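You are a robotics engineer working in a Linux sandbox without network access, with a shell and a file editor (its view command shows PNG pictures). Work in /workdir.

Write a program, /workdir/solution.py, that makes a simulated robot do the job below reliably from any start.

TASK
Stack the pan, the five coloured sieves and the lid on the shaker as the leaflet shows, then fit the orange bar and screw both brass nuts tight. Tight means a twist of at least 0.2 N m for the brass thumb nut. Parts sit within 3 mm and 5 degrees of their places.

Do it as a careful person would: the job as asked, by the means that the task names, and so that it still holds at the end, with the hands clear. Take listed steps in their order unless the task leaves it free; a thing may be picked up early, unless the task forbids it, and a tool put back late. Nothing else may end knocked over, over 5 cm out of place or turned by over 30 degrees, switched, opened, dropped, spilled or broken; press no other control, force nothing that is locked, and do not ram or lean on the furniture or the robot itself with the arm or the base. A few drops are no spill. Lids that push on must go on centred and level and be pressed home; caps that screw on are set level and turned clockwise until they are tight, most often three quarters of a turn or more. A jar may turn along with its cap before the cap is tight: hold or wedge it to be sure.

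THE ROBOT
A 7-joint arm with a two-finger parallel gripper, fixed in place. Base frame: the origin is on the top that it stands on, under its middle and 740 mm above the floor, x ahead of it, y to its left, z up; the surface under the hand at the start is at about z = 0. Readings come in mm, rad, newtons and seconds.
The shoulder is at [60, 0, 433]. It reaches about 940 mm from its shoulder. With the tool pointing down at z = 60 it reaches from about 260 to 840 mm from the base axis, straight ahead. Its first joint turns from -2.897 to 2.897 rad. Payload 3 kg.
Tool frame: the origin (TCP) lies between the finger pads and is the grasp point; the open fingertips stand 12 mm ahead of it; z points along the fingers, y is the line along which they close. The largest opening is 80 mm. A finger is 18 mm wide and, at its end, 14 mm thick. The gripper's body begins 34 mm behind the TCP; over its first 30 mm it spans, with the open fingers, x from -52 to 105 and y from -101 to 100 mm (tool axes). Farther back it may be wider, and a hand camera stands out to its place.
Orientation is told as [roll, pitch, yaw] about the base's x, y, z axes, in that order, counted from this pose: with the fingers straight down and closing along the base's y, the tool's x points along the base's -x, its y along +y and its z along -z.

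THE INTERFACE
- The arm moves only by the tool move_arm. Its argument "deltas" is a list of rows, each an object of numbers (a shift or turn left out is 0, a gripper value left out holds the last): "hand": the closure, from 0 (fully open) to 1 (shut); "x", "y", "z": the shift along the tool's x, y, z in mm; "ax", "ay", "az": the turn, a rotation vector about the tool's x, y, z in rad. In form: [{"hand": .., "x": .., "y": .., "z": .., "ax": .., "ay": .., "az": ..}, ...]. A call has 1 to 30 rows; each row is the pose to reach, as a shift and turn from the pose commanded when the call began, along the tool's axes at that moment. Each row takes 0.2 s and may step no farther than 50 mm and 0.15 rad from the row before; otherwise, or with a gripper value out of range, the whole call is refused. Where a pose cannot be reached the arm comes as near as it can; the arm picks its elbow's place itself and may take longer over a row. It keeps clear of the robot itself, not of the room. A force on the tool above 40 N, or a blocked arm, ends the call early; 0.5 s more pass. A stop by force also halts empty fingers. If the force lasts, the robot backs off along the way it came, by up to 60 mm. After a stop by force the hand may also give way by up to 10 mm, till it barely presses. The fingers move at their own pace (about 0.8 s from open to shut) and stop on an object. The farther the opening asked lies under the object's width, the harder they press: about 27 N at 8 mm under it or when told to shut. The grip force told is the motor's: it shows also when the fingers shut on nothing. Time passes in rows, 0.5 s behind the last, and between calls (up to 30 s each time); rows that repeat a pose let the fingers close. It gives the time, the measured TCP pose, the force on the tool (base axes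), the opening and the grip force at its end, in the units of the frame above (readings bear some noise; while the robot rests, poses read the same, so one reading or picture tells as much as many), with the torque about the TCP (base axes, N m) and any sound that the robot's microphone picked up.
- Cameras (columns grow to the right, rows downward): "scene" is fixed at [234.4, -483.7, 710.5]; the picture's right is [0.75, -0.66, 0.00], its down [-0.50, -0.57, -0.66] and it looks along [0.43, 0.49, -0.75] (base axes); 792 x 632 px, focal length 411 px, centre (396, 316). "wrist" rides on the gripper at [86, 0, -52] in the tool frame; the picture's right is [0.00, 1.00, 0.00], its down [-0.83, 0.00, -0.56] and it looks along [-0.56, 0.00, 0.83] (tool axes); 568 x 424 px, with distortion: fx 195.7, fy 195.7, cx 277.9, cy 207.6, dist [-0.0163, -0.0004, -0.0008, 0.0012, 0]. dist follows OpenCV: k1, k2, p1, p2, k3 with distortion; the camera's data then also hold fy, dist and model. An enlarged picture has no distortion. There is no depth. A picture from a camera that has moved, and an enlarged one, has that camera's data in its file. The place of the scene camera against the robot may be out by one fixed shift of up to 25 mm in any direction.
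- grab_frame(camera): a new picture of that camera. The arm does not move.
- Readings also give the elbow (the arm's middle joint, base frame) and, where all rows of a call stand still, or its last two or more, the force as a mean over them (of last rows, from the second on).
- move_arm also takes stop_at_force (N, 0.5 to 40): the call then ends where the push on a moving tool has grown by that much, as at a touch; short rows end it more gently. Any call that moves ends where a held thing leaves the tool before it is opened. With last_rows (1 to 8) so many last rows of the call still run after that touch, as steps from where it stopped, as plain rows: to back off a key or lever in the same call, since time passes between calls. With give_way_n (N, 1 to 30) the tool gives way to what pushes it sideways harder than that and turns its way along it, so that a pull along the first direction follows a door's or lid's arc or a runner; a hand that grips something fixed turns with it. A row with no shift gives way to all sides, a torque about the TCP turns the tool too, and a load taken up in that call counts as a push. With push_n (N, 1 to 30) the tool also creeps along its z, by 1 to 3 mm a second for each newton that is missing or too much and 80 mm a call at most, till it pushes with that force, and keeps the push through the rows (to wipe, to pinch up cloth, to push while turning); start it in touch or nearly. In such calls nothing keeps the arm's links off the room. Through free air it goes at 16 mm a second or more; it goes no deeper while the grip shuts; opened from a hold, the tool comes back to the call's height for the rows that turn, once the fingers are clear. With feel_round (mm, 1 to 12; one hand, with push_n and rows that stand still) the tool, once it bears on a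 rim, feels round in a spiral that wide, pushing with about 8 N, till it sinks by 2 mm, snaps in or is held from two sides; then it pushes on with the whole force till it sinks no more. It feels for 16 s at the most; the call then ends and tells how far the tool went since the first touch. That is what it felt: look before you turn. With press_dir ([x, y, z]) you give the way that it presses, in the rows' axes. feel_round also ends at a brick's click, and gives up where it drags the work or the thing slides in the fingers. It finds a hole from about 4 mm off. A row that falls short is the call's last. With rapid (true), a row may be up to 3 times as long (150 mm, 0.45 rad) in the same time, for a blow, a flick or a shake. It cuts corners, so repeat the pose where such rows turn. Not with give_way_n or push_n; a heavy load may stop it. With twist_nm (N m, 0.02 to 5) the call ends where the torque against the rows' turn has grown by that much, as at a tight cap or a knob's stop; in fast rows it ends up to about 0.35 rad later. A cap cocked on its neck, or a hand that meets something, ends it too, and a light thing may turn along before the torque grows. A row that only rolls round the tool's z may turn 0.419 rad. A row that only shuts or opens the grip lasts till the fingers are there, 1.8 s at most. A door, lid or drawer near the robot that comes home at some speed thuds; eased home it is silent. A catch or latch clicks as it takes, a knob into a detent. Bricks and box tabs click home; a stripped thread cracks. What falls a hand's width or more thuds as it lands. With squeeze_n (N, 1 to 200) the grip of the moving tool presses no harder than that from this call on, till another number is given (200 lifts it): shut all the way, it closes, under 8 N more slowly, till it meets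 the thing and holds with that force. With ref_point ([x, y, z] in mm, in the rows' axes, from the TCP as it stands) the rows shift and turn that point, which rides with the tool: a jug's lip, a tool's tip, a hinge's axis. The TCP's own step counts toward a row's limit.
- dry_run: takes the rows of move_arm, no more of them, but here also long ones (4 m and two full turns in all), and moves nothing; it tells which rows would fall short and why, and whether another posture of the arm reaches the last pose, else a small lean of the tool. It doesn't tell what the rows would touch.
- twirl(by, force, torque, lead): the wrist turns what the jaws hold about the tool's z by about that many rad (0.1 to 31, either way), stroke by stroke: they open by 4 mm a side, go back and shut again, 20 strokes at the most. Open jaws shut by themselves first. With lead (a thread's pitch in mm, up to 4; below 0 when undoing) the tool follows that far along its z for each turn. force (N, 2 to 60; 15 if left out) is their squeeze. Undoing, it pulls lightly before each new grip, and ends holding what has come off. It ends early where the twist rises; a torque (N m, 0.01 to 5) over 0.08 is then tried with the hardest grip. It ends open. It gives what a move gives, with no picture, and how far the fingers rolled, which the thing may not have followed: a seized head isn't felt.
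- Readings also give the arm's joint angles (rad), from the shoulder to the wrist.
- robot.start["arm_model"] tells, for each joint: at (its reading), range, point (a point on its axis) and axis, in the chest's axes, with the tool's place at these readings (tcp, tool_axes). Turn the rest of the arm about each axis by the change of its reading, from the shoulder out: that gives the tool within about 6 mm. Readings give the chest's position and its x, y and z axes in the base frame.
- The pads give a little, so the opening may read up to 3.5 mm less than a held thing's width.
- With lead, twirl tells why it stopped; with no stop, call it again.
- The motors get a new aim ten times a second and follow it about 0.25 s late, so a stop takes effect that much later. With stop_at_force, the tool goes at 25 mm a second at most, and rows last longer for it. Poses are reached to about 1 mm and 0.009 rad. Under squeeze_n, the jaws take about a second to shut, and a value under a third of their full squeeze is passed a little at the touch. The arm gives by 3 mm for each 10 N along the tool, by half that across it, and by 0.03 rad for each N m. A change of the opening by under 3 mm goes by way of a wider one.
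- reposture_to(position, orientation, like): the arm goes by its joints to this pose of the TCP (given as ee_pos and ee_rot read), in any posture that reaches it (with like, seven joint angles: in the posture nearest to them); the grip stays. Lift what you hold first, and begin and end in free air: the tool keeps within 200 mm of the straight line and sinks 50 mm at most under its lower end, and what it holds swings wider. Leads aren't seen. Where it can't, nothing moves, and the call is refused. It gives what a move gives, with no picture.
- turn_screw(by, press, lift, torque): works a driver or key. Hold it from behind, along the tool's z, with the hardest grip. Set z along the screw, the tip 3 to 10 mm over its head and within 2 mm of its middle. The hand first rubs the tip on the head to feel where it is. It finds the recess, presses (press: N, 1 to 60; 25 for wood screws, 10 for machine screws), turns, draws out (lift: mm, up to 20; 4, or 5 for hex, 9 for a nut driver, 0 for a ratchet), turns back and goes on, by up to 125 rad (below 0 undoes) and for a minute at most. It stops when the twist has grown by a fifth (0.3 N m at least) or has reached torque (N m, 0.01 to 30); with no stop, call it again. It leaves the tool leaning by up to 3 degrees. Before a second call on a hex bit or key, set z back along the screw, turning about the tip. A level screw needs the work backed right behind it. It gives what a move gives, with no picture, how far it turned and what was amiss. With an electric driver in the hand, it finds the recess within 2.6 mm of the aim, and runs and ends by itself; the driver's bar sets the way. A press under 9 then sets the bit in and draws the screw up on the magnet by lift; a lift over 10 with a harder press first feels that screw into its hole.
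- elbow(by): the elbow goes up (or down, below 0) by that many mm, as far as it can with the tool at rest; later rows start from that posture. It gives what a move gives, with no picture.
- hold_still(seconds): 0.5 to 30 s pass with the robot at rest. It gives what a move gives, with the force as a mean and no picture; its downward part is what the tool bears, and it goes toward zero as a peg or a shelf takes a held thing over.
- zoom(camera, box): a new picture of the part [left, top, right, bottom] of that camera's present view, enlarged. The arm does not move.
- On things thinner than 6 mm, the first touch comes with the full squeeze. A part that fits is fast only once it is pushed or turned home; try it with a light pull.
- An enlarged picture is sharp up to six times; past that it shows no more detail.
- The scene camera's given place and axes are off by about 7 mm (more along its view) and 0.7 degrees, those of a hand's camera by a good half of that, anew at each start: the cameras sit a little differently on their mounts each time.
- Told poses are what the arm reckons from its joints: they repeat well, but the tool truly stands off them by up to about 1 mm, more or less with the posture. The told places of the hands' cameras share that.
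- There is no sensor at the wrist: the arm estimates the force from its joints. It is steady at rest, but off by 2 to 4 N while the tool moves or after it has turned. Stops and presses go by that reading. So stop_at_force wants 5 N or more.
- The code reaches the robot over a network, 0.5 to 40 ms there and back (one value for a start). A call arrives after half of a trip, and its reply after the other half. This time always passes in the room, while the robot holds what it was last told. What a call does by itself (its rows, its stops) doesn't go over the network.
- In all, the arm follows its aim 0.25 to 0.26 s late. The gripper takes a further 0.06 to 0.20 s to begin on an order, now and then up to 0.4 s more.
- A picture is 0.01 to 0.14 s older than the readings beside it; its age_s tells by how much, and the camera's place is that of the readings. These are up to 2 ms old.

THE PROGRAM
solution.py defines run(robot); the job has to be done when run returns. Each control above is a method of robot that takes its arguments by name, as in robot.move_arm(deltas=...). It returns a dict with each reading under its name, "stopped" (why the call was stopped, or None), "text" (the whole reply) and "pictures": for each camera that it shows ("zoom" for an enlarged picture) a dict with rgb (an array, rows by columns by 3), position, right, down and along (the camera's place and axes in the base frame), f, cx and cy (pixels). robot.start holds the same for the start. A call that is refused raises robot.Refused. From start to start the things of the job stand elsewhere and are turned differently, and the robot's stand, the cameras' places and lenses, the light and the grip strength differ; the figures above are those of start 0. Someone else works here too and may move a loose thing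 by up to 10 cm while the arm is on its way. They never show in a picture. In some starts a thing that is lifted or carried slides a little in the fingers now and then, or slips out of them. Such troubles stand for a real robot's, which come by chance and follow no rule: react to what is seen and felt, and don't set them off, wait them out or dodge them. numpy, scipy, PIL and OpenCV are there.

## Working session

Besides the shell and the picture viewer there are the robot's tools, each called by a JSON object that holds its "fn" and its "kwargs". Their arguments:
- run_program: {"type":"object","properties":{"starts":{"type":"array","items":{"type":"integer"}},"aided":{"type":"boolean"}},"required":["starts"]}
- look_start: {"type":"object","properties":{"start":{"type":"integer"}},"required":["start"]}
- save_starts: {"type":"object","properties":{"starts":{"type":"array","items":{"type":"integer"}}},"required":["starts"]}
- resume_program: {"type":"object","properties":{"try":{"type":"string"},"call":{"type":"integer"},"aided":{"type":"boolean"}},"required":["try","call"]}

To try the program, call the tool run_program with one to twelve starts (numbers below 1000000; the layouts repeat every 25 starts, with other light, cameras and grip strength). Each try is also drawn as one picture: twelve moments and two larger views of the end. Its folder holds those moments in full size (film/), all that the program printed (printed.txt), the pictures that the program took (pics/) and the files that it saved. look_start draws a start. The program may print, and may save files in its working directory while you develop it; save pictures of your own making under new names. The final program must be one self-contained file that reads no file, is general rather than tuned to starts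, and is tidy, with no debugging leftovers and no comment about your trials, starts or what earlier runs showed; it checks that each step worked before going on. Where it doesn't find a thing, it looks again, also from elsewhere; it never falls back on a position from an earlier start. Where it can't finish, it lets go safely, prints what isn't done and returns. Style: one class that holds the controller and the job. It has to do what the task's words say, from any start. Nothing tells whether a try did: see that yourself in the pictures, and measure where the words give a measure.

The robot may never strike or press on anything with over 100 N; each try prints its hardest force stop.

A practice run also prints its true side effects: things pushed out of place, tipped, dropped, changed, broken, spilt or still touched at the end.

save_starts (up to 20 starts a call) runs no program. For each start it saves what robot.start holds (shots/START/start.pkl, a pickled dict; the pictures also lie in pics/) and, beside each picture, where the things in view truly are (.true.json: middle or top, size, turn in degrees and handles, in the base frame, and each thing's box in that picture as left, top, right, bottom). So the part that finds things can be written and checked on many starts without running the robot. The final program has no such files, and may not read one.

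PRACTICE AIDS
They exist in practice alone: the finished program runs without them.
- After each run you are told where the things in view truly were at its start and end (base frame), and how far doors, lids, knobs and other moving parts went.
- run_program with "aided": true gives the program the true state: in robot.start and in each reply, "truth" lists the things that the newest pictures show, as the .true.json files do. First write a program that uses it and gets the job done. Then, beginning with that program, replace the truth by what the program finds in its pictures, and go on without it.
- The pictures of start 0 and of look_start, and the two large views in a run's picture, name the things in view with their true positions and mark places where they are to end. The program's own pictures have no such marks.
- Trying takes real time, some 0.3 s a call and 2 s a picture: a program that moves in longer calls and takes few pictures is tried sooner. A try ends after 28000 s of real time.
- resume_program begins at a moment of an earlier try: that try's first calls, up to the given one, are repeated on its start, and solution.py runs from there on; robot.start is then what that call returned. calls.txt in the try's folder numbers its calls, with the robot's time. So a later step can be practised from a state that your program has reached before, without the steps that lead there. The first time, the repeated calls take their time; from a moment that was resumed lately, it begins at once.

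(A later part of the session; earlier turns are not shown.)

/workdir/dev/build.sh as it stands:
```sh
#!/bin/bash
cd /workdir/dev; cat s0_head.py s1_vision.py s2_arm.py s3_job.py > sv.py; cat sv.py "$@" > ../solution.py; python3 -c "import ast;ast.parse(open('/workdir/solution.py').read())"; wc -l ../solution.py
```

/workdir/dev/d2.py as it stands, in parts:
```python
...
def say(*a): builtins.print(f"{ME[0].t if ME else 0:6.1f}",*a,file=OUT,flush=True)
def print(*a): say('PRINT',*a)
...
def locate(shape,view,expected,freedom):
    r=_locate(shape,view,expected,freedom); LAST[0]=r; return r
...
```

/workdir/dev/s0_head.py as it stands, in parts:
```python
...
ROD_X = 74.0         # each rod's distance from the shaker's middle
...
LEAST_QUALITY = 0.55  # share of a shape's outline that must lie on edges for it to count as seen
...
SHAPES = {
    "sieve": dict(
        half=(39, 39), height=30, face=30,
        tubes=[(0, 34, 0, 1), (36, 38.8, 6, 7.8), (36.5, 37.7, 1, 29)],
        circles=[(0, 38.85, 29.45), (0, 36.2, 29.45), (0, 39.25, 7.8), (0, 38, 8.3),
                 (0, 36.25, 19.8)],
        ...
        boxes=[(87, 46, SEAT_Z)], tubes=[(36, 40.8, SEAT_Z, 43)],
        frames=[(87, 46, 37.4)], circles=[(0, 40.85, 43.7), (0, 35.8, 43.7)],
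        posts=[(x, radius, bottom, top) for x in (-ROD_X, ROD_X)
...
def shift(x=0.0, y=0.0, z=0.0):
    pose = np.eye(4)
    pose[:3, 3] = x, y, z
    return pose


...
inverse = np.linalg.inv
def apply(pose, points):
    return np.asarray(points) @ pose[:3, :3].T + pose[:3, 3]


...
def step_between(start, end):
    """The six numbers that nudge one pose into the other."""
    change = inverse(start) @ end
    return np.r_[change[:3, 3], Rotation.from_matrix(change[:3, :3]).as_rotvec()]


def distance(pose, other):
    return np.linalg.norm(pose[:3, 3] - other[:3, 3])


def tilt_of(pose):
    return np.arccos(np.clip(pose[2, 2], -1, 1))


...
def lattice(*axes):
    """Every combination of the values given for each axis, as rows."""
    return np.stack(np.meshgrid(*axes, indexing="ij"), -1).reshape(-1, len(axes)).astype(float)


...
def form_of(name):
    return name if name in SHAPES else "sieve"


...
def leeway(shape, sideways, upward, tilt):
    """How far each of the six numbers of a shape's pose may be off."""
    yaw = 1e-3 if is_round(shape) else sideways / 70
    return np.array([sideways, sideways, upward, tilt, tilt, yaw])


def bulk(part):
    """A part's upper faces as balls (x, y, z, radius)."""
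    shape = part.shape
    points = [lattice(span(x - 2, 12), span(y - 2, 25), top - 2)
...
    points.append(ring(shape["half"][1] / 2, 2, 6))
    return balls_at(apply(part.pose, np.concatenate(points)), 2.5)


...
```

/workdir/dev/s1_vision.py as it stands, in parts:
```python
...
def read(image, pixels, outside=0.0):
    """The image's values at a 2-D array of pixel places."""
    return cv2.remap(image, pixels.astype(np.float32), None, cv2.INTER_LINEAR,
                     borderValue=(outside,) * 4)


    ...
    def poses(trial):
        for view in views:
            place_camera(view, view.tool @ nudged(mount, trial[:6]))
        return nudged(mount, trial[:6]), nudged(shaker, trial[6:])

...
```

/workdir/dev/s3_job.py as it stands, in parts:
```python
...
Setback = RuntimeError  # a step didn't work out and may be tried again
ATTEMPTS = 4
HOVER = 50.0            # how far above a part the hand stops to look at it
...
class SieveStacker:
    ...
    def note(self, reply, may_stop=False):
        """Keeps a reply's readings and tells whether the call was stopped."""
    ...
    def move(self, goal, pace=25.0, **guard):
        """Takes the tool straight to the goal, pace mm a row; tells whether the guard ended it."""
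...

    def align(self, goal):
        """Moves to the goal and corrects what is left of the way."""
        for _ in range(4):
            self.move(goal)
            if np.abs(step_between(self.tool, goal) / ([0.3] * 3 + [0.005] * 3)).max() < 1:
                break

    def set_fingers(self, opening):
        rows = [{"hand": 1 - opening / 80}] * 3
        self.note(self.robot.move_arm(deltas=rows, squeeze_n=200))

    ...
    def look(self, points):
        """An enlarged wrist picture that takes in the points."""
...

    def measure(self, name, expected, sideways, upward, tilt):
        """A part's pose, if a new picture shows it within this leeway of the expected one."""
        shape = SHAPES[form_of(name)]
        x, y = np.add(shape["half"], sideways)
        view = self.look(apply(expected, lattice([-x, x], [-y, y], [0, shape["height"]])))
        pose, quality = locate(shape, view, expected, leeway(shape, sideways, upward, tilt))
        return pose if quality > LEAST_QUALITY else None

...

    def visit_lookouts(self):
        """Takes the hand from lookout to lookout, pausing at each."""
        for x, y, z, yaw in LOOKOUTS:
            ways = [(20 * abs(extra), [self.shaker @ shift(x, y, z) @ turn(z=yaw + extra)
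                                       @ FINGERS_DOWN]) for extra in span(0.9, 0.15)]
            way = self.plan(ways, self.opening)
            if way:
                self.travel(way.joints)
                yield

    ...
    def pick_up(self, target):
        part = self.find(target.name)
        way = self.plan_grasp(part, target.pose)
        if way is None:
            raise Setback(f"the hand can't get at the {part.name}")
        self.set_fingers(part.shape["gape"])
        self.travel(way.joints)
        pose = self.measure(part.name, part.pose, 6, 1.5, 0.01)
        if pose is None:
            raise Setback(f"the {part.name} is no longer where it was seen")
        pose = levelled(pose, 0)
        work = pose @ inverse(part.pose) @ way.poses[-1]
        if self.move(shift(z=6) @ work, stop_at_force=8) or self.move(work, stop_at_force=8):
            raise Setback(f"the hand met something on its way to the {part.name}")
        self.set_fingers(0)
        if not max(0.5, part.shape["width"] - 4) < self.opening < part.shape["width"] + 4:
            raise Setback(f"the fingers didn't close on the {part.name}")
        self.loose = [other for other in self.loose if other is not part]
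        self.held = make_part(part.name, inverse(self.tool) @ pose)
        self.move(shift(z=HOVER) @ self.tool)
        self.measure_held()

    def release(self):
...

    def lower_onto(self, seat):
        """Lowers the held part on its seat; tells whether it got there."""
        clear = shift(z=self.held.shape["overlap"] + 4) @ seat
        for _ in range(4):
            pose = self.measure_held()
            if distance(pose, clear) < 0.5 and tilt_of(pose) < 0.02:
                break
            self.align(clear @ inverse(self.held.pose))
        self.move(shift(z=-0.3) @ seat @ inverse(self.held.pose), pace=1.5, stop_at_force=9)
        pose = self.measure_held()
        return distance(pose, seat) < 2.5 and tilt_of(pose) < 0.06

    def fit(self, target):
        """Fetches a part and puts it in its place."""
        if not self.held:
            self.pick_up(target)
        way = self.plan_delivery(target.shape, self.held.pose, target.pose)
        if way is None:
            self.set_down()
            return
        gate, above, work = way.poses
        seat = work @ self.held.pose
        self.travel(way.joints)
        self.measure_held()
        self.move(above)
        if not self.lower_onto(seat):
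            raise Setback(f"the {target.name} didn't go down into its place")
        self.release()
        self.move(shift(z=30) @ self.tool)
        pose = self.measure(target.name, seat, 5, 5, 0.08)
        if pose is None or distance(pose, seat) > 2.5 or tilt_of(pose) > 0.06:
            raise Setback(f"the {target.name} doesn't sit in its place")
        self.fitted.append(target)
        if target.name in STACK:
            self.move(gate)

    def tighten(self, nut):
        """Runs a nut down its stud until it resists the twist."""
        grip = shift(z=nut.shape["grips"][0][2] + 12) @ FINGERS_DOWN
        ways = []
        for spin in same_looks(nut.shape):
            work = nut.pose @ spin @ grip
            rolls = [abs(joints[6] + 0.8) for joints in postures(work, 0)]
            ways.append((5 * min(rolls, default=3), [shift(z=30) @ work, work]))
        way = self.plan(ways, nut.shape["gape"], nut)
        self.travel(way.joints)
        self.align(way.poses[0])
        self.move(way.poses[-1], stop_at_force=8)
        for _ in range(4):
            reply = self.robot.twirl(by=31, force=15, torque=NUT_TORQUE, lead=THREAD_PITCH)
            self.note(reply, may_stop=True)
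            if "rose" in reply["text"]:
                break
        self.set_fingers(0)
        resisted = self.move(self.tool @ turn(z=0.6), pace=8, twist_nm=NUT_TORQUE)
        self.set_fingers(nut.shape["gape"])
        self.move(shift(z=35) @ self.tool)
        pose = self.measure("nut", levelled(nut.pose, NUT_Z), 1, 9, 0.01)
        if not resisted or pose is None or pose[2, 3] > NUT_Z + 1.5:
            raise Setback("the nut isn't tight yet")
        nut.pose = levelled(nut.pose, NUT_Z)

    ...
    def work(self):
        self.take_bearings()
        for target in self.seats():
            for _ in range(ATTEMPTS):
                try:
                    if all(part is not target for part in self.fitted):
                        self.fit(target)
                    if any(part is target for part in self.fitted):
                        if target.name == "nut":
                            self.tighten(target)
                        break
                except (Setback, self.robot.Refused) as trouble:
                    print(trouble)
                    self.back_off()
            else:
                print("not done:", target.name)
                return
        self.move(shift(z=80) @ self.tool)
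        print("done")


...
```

```bash
cd /workdir/dev; cat > ed.py <<'E'
class Ed:
    def __init__(s,f): s.f='/workdir/dev/'+f; s.s=open(s.f).read()
    def rep(s,a,b):
        assert a in s.s,('missing',a[:60]); s.s=s.s.replace(a,b); return s
    def sub(s,a,b,new):
        i=s.s.index(a); j=s.s.index(b,i+1) if b else len(s.s); s.s=s.s[:i]+new+s.s[j:]; return s
    def save(s): open(s.f,'w').write(s.s)
E
python3 - <<'E'
from ed import *
e=Ed('s0_head.py'); e.rep("circles=[(0, 40.85, 43.7), (0, 35.8, 43.7)],","\n        circles=[(0, 40.85, 43.7), (0, 35.8, 43.7), (-ROD_X, 3, 237.4), (ROD_X, 3, 237.4)],").rep("37.4)], \n","37.4)],\n").save()
e=Ed('s3_job.py')
e.sub('    def align','    def set_fingers','''    def ease_down(self, goal):
        """Comes down to the goal in stages, each of which corrects the error of the last."""
        for height in (10, 6, 3, 0):
            if self.move(shift(z=height) @ goal, pace=4, stop_at_force=9):
                raise Setback("the hand met something on its way down")

''')
e.sub('    def measure(self','    def visit_lookouts','''    def measure(self, name, expected, sideways, upward, tilt, on_studs=False):
        """A part's pose, if a new picture shows it within this leeway of the expected one."""
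        shape = SHAPES[form_of(name)]
        x, y = np.add(shape["half"], sideways)
        view = self.look(apply(expected, lattice([-x, x], [-y, y], [0, shape["height"]])))
        pose, quality = locate(dict(shape, holes=[]) if on_studs else shape, view, expected,
                               leeway(shape, sideways, upward, tilt))
        return pose if quality > LEAST_QUALITY else None

    def measure_held(self, on_studs=False):
        """Sees how the held part sits in the fingers."""
        for slide, tilt in ((5, 0.08), (12, 0.3), (18, 0.7)):
            pose = self.measure(self.held.name, self.tool @ self.held.pose, slide, slide, tilt,
                                on_studs)
            if pose is not None:
                self.held.pose = inverse(self.tool) @ pose
                return pose
            self.note(self.robot.hold_still(seconds=0.5))
        raise Setback(f"the {self.held.name} can't be made out in the fingers")

''')
e.sub('    def lower_onto','    def fit','''    def lower_onto(self, seat):
        """Lowers the held part on its seat; tells whether it got there."""
        self.measure_held()
        work = seat @ inverse(self.held.pose)
        self.ease_down(shift(z=self.held.shape["overlap"] + 2) @ work)
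        self.move(shift(z=-0.3) @ work, pace=1.5, stop_at_force=9)
        return sits_at(self.measure_held(on_studs=True), seat)

''')
e.rep('''        pose = self.measure(target.name, seat, 5, 5, 0.08)
        if pose is None or distance(pose, seat) > 2.5 or tilt_of(pose) > 0.06:''','''        if not sits_at(self.measure(target.name, seat, 5, 5, 0.08, on_studs=True), seat):''')
e.rep('''        self.align(way.poses[0])
        self.move(way.poses[-1], stop_at_force=8)
''','''        self.ease_down(way.poses[-1])
''').rep("1, 9, 0.01)","1, 9, 0.01, on_studs=True)")
e.rep('''        self.move(shift(z=HOVER) @ self.tool)
        self.measure_held()
''','''        self.move(shift(z=HOVER) @ self.tool)
''')
e.rep('ATTEMPTS = 4','ATTEMPTS = 5').rep('''                    print(trouble)
''','''                    print(trouble)
                    if "nowhere" in str(trouble):
                        return
''')
e.save()
e=Ed('s0_head.py'); e.rep('def bulk(part):','''def sits_at(pose, seat):
    """Whether a measured pose, if there is one, is level and at the seat."""
    return pose is not None and distance(pose, seat) < 2.5 and tilt_of(pose) < 0.06


def bulk(part):''').save()
e=Ed('d2.py'); e.rep('    def fit(self','''    def move(self,goal,*a,**k):
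        r=super().move(goal,*a,**k); who=sys._getframe(1).f_code.co_name
        if who in('ease_down','lower_onto','tighten'): say('   mv',who,(step_between(goal,self.tool)*[1,1,1,1e3,1e3,1e3]).round(1),self.reply['force'],self.opening)
        return r
    def fit(self''').save()
E
./build.sh d2.py
```

```text
1272 ../solution.py
```

{"fn": "run_program", "kwargs": {"starts": [1,0,3,16]}}

```text
start 1: the program ran to its end; ended at 884 s after 286 calls; force stops 0; side effects: none; picture: runs/019_start1/film.png
truly, at the start (base frame, mm): sieve pan middle [745.0, 299.0, 15.0], turned 146.0 degrees; blue sieve middle [270.0, 64.0, 15.0], turned -22.0 degrees; green sieve middle [601.0, 167.0, 15.0], turned 74.0 degrees; yellow sieve middle [465.0, 68.0, 15.0], turned -18.0 degrees; red sieve middle [284.0, 285.0, 15.0], turned -4.0 degrees; black sieve middle [148.0, 306.0, 15.0], turned 172.0 degrees; sieve lid middle [618.0, 329.0, 14.0], turned 59.0 degrees; clamp bar middle [453.0, 366.0, 6.0], turned -15.0 degrees; brass thumb nut middle [742.0, 96.0, 7.0], turned 76.0 degrees; brass thumb nut middle [613.0, 78.0, 7.0], turned -135.0 degrees; sieve leaflet middle [464.0, 540.0, 133.0], turned -4.0 degrees
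truly, at the end (base frame, mm): sieve pan middle [461.0, 205.0, 51.0], turned -139.0 degrees; blue sieve middle [461.0, 205.0, 75.0], turned -141.0 degrees; green sieve middle [461.0, 204.0, 99.0], turned 103.0 degrees; yellow sieve middle [460.0, 204.0, 123.0], turned -18.0 degrees; red sieve middle [461.0, 204.0, 147.0], turned -33.0 degrees; black sieve middle [461.0, 204.0, 171.0], turned 96.0 degrees; sieve lid middle [461.0, 204.0, 194.0], turned 74.0 degrees; clamp bar middle [461.0, 204.0, 214.0], turned 0.0 degrees; brass thumb nut middle [386.0, 205.0, 227.0], turned 68.0 degrees; brass thumb nut middle [534.0, 205.0, 227.0], turned -171.0 degrees; sieve leaflet middle [464.0, 540.0, 133.0], turned -4.0 degrees; bearing bar middle [827.0, 215.0, 15.0], turned 0.0 degrees

start 0: the program ran to its end; ended at 799 s after 349 calls; force stops 0; side effects: none; picture: runs/019_start0/film.png
truly, at the start (base frame, mm): sieve pan middle [783.0, -360.0, 15.0], turned -37.0 degrees; blue sieve middle [342.0, -127.0, 15.0], turned -66.0 degrees; green sieve middle [471.0, -380.0, 15.0], turned 76.0 degrees; yellow sieve middle [466.0, -35.0, 15.0], turned -47.0 degrees; red sieve middle [368.0, -300.0, 15.0], turned -70.0 degrees; black sieve middle [359.0, 67.0, 15.0], turned -6.0 degrees; sieve lid middle [684.0, -278.0, 14.0], turned -150.0 degrees; clamp bar middle [587.0, -116.0, 6.0], turned -73.0 degrees; brass thumb nut middle [592.0, -399.0, 7.0], turned -113.0 degrees; brass thumb nut middle [630.0, -445.0, 7.0], turned -101.0 degrees; sieve leaflet middle [715.0, 40.0, 133.0], turned -41.0 degrees
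truly, at the end (base frame, mm): sieve pan middle [505.0, -216.0, 51.0], turned 29.0 degrees; blue sieve middle [505.0, -216.0, 75.0], turned -83.0 degrees; green sieve middle [505.0, -216.0, 99.0], turned 90.0 degrees; yellow sieve middle [505.0, -216.0, 123.0], turned -63.0 degrees; red sieve middle [505.0, -216.0, 147.0], turned -69.0 degrees; black sieve middle [505.0, -216.0, 171.0], turned -67.0 degrees; sieve lid middle [505.0, -216.0, 194.0], turned 166.0 degrees; clamp bar middle [506.0, -217.0, 214.0], turned -46.0 degrees; brass thumb nut middle [453.0, -163.0, 227.0], turned -56.0 degrees; brass thumb nut middle [558.0, -268.0, 227.0], turned -106.0 degrees; sieve leaflet middle [715.0, 40.0, 133.0], turned -41.0 degrees; bearing bar middle [772.0, -468.0, 15.0], turned -45.0 degrees

start 3: the program ran to its end; ended at 832 s after 304 calls; force stops 0; side effects: none; picture: runs/019_start3/film.png
truly, at the start (base frame, mm): sieve pan middle [817.0, -204.0, 15.0], turned -125.0 degrees; blue sieve middle [206.0, 18.0, 15.0], turned -104.0 degrees; green sieve middle [495.0, -363.0, 15.0], turned 135.0 degrees; yellow sieve middle [424.0, 77.0, 15.0], turned -109.0 degrees; red sieve middle [352.0, -38.0, 15.0], turned -62.0 degrees; black sieve middle [341.0, -210.0, 15.0], turned 51.0 degrees; sieve lid middle [658.0, -324.0, 14.0], turned 128.0 degrees; clamp bar middle [545.0, -68.0, 6.0], turned 0.0 degrees; brass thumb nut middle [602.0, -385.0, 7.0], turned 96.0 degrees; brass thumb nut middle [663.0, -147.0, 7.0], turned -34.0 degrees
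truly, at the end (base frame, mm): sieve pan middle [471.0, -180.0, 51.0], turned -49.0 degrees; blue sieve middle [471.0, -180.0, 75.0], turned -17.0 degrees; green sieve middle [470.0, -180.0, 99.0], turned 135.0 degrees; yellow sieve middle [471.0, -180.0, 123.0], turned -170.0 degrees; red sieve middle [471.0, -179.0, 147.0], turned -107.0 degrees; black sieve middle [471.0, -180.0, 171.0], turned 50.0 degrees; sieve lid middle [471.0, -180.0, 194.0], turned 82.0 degrees; clamp bar middle [470.0, -179.0, 214.0], turned -45.0 degrees; brass thumb nut middle [418.0, -128.0, 227.0], turned 104.0 degrees; brass thumb nut middle [523.0, -233.0, 227.0], turned -54.0 degrees; bearing bar middle [737.0, -433.0, 15.0], turned -45.0 degrees; sieve leaflet middle [677.0, 93.0, 133.0], turned -40.0 degrees

start 16: the program ran to its end; ended at 194 s after 135 calls; force stops 0; side effects: none; picture: runs/019_start16/film.png
truly, at the start (base frame, mm): sieve pan middle [717.0, -263.0, 15.0], turned 19.0 degrees; blue sieve middle [272.0, 40.0, 15.0], turned -55.0 degrees; green sieve middle [498.0, -368.0, 15.0], turned 121.0 degrees; yellow sieve middle [387.0, -35.0, 15.0], turned -37.0 degrees; red sieve middle [370.0, -319.0, 15.0], turned -98.0 degrees; black sieve middle [400.0, 142.0, 15.0], turned 140.0 degrees; sieve lid middle [444.0, -480.0, 14.0], turned -164.0 degrees; clamp bar middle [575.0, -75.0, 6.0], turned -53.0 degrees; brass thumb nut middle [608.0, -196.0, 7.0], turned 130.0 degrees; brass thumb nut middle [823.0, -311.0, 7.0], turned -32.0 degrees
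truly, at the end (base frame, mm): sieve pan middle [717.0, -263.0, 15.0], turned 19.0 degrees; blue sieve middle [470.0, -181.0, 75.0], turned -158.0 degrees; green sieve middle [471.0, -180.0, 99.0], turned 107.0 degrees; yellow sieve middle [470.0, -181.0, 51.0], turned -51.0 degrees; red sieve middle [370.0, -319.0, 15.0], turned -98.0 degrees; black sieve middle [400.0, 142.0, 15.0], turned 140.0 degrees; sieve lid middle [444.0, -480.0, 14.0], turned -164.0 degrees; clamp bar middle [575.0, -75.0, 6.0], turned -53.0 degrees; brass thumb nut middle [608.0, -196.0, 7.0], turned 130.0 degrees; brass thumb nut middle [823.0, -311.0, 7.0], turned -32.0 degrees; sieve leaflet middle [707.0, 51.0, 133.0], turned -54.0 degrees
```

```bash
cd /workdir/runs; for d in 019*; do echo $d; grep 'PRINT\|CRASH\|END\|Error' $d/out.txt | cut -c1-150; done
```

```text
019_start0
  46.9 PRINT the pan slipped out of the fingers
 253.3 PRINT the lid slipped out of the fingers
 348.2 PRINT the nut slipped out of the fingers
 375.6 PRINT the nut slipped out of the fingers
 799.3 PRINT done
 799.3 END real 784 shaker [ 505.55 -215.85] -45.0
019_start1
 283.6 PRINT the nut is no longer where it was seen
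 883.6 PRINT done
 883.6 END real 840 shaker [460.79 204.74] 0.2
019_start16
 194.2 PRINT the yellow is nowhere to be seen
 194.2 END real 238 shaker [ 470.25 -180.49] -45.0
019_start3
  99.8 PRINT the blue slipped out of the fingers
 831.7 PRINT done
 831.7 END real 790 shaker [ 470.69 -179.87] -44.9
```

```bash
cd /workdir/dev && cat s0_head.py && cat build.sh && wc -l s*.py d2.py
```

```text
"""Builds the sieve stack on the shaker and clamps it with the bar and the two nuts.

Lengths are in mm and angles in rad. A pose is a 4 x 4 matrix in the base frame. A part's own
frame has its origin in the middle of its foot, with z pointing up through it.
"""
import itertools
from collections import Counter
from types import SimpleNamespace

import cv2
import numpy as np
from scipy.sparse.csgraph import dijkstra
from scipy.spatial.distance import cdist
from scipy.spatial.transform import Rotation

# ------------------------------------------------------------------------------------- the kit

STACK = ("pan", "blue", "green", "yellow", "red", "black", "lid")  # as on the leaflet, bottom up
SEAT_Z = 36.0        # top of the shaker's mat
NEST_PITCH = 24.0    # height that each nested sieve adds
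ROD_X = 74.0         # each rod's distance from the shaker's middle
BAR_Z = 208.0        # the rods' shoulders
NUT_Z = 220.0        # top of the fitted bar
STUD_TOP = 237.0
THREAD_START = 227.5  # a nut slips down the stud this far before its thread takes
THREAD_PITCH = 1.25
NUT_TORQUE = 0.35    # N m
LEAFLET_WIDTH, LEAFLET_HEIGHT, LEAFLET_LEAN = 420.0, 297.0, 0.47
LEAST_QUALITY = 0.55  # share of a shape's outline that must lie on edges for it to count as seen
MAP_STEP = 4

# The coloured parts' hue and its spread (degrees), and their least saturation.
HUES = {"blue": (222, 30, 0.33), "green": (128, 45, 0.22), "yellow": (47, 22, 0.45),
        "red": (0, 22, 0.28), "bar": (16, 14, 0.35), "nut": (46, 16, 0.4)}

# The solid: tubes (inner radius, outer radius, bottom, top) and boxes (half x, half y, top).
# Its clear edges: circles and holes (x, radius, z), frames (half x, half y, z) and
# the flanks of posts (x, radius, bottom, top); face is the height of the clearest.
# paint: circles along which its colour shows. grips: where the fingertips go (x, y, z); there the
# part is width thick and the fingers open to gape. overlap: how far it sinks into its seat.
SHAPES = {
    "sieve": dict(
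        half=(39, 39), height=30, face=30,
        tubes=[(0, 34, 0, 1), (36, 38.8, 6, 7.8), (36.5, 37.7, 1, 29)],
        circles=[(0, 38.85, 29.45), (0, 36.2, 29.45), (0, 39.25, 7.8), (0, 38, 8.3),
                 (0, 36.25, 19.8)],
        paint=[(0, 36.2, 22.5), (0, 36.2, 26.5), (0, 37.5, 30)],
        grips=[(0, 37, 15), (0, -37, 15)], width=3, gape=22, overlap=6),
    "lid": dict(
        half=(39, 39), height=27, face=9,
        tubes=[(0, 34, 0, 6), (0, 38.5, 6, 8.6), (0, 11.5, 9, 26.5)],
        circles=[(0, 38.7, 8.7), (0, 11.7, 26.7), (0, 11.9, 8.85)],
        paint=[(0, 6, 27), (0, 12, 18)],
        grips=[(0, 0, 12)], width=23.5, gape=40, overlap=6),
    "nut": dict(
        half=(13.5, 13.5), height=14, face=14,
        tubes=[(4.3, 7.8, 0, 4), (4.3, 12.3, 4, 14)],
        circles=[(0, 12.44, 14), (0, 13.1, 4.7)], holes=[(0, 4.14, 14)],
        paint=[(0, 8.5, 14), (0, 13, 7), (0, 13, 11)],
        grips=[(0, 0, 2.5)], width=25.5, gape=37, overlap=STUD_TOP - THREAD_START),
    "bar": dict(
        half=(90, 12), height=12, face=12,
        boxes=[(90, 12, 12)], frames=[(90, 12, 0), (90, 12, 12)],
        circles=[], holes=[(x, 4.65, 12) for x in (-ROD_X, ROD_X)],
        paint=[(x, 7, 12) for x in (-50, 0, 50)],
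        grips=[(x, 0, 2.5) for x in (0, -30, 30, -58, 58, -80, 80)],
        width=24, gape=35, overlap=STUD_TOP - BAR_Z),
    "shaker": dict(
        boxes=[(87, 46, SEAT_Z)], tubes=[(36, 40.8, SEAT_Z, 43)],
        frames=[(87, 46, 37.4)],
        circles=[(0, 40.85, 43.7), (0, 35.8, 43.7), (-ROD_X, 3, 237.4), (ROD_X, 3, 237.4)],
        posts=[(x, radius, bottom, top) for x in (-ROD_X, ROD_X)
               for radius, bottom, top in ((6.9, 120, 200), (3.97, 220, 234))]),
}

# ------------------------------------------------------------------------------------ geometry


def shift(x=0.0, y=0.0, z=0.0):
    pose = np.eye(4)
    pose[:3, 3] = x, y, z
    return pose


def turn(x=0.0, y=0.0, z=0.0):
    """The pose that turns by this rotation vector."""
    pose = np.eye(4)
    pose[:3, :3] = cv2.Rodrigues(np.array([x, y, z], float))[0]
    return pose


FINGERS_DOWN = turn(y=np.pi)
inverse = np.linalg.inv


def apply(pose, points):
    return np.asarray(points) @ pose[:3, :3].T + pose[:3, 3]


def unit(vectors):
    return vectors / (np.linalg.norm(vectors, axis=-1, keepdims=True) + 1e-12)


def nudged(pose, step):
    """The pose after a shift and a turn (six numbers) along its own axes."""
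    return pose @ shift(*step[:3]) @ turn(*step[3:])


def step_between(start, end):
    """The six numbers that nudge one pose into the other."""
    change = inverse(start) @ end
    return np.r_[change[:3, 3], Rotation.from_matrix(change[:3, :3]).as_rotvec()]


def distance(pose, other):
    return np.linalg.norm(pose[:3, 3] - other[:3, 3])


def tilt_of(pose):
    return np.arccos(np.clip(pose[2, 2], -1, 1))


def yaw_of(pose):
    return np.arctan2(pose[1, 0] - pose[0, 1], pose[0, 0] + pose[1, 1])


def levelled(pose, z):
    """The pose set upright at this height."""
    return shift(pose[0, 3], pose[1, 3], z) @ turn(z=yaw_of(pose))


def ring(radius, z, count, x=0.0):
    angles = np.arange(count) * 2 * np.pi / count
    return np.c_[x + radius * np.cos(angles), radius * np.sin(angles), np.full(count, z)]


def lattice(*axes):
    """Every combination of the values given for each axis, as rows."""
    return np.stack(np.meshgrid(*axes, indexing="ij"), -1).reshape(-1, len(axes)).astype(float)


def span(half, step):
    """Values from -half to half, zero among them, at most step apart."""
    return np.linspace(-half, half, 2 * int(np.ceil(half / step)) + 1)


def balls_at(points, radius):
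    return np.c_[points, np.full(len(points), radius)]


# --------------------------------------------------------------------------------------- parts


def form_of(name):
    return name if name in SHAPES else "sieve"


def make_part(name, pose):
    return SimpleNamespace(name=name, shape=SHAPES[form_of(name)], pose=pose)


def is_round(shape):
    return "frames" not in shape


def same_looks(shape):
    """The turns about its z after which a shape looks as before."""
    count = 24 if is_round(shape) else 2
    return [turn(z=2 * np.pi * i / count) for i in range(count)]


def leeway(shape, sideways, upward, tilt):
    """How far each of the six numbers of a shape's pose may be off."""
    yaw = 1e-3 if is_round(shape) else sideways / 70
    return np.array([sideways, sideways, upward, tilt, tilt, yaw])


def sits_at(pose, seat):
    """Whether a measured pose, if there is one, is level and at the seat."""
    return pose is not None and distance(pose, seat) < 2.5 and tilt_of(pose) < 0.06


def bulk(part):
    """A part's upper faces as balls (x, y, z, radius)."""
    shape = part.shape
    points = [lattice(span(x - 2, 12), span(y - 2, 25), top - 2)
              for x, y, top in shape.get("boxes", ())]
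    points += [ring(outer - 2, top - 2, int(8 + outer / 2.5))
               for _, outer, _, top in shape.get("tubes", ())[-2:]]
    points.append(ring(shape["half"][1] / 2, 2, 6))
    return balls_at(apply(part.pose, np.concatenate(points)), 2.5)


def shaker_bulk(pose):
    """The shaker's base with its controls and feet, its rods and its studs, as balls."""
    balls = np.concatenate([
        lattice(span(86, 12), span(47, 16), SEAT_Z - 8, 8),
        lattice(span(80, 10), [-55, 55], 15, 7), lattice([-100, 100], span(10, 10), 2, 7),
        lattice([-ROD_X, ROD_X], 0, np.arange(BAR_Z - 4, SEAT_Z, -6), 7.5),
        lattice([-ROD_X, ROD_X], 0, np.arange(STUD_TOP - 3, BAR_Z, -5), 4.5)])
    return np.c_[apply(pose, balls[:, :3]), balls[:, 3]]


#!/bin/bash
cd /workdir/dev; cat s0_head.py s1_vision.py s2_arm.py s3_job.py > sv.py; cat sv.py "$@" > ../solution.py; python3 -c "import ast;ast.parse(open('/workdir/solution.py').read())"; wc -l ../solution.py
   203 s0_head.py
   404 s1_vision.py
   139 s2_arm.py
   471 s3_job.py
     9 show.py
  1217 sv.py
    55 d2.py
  2498 total
```

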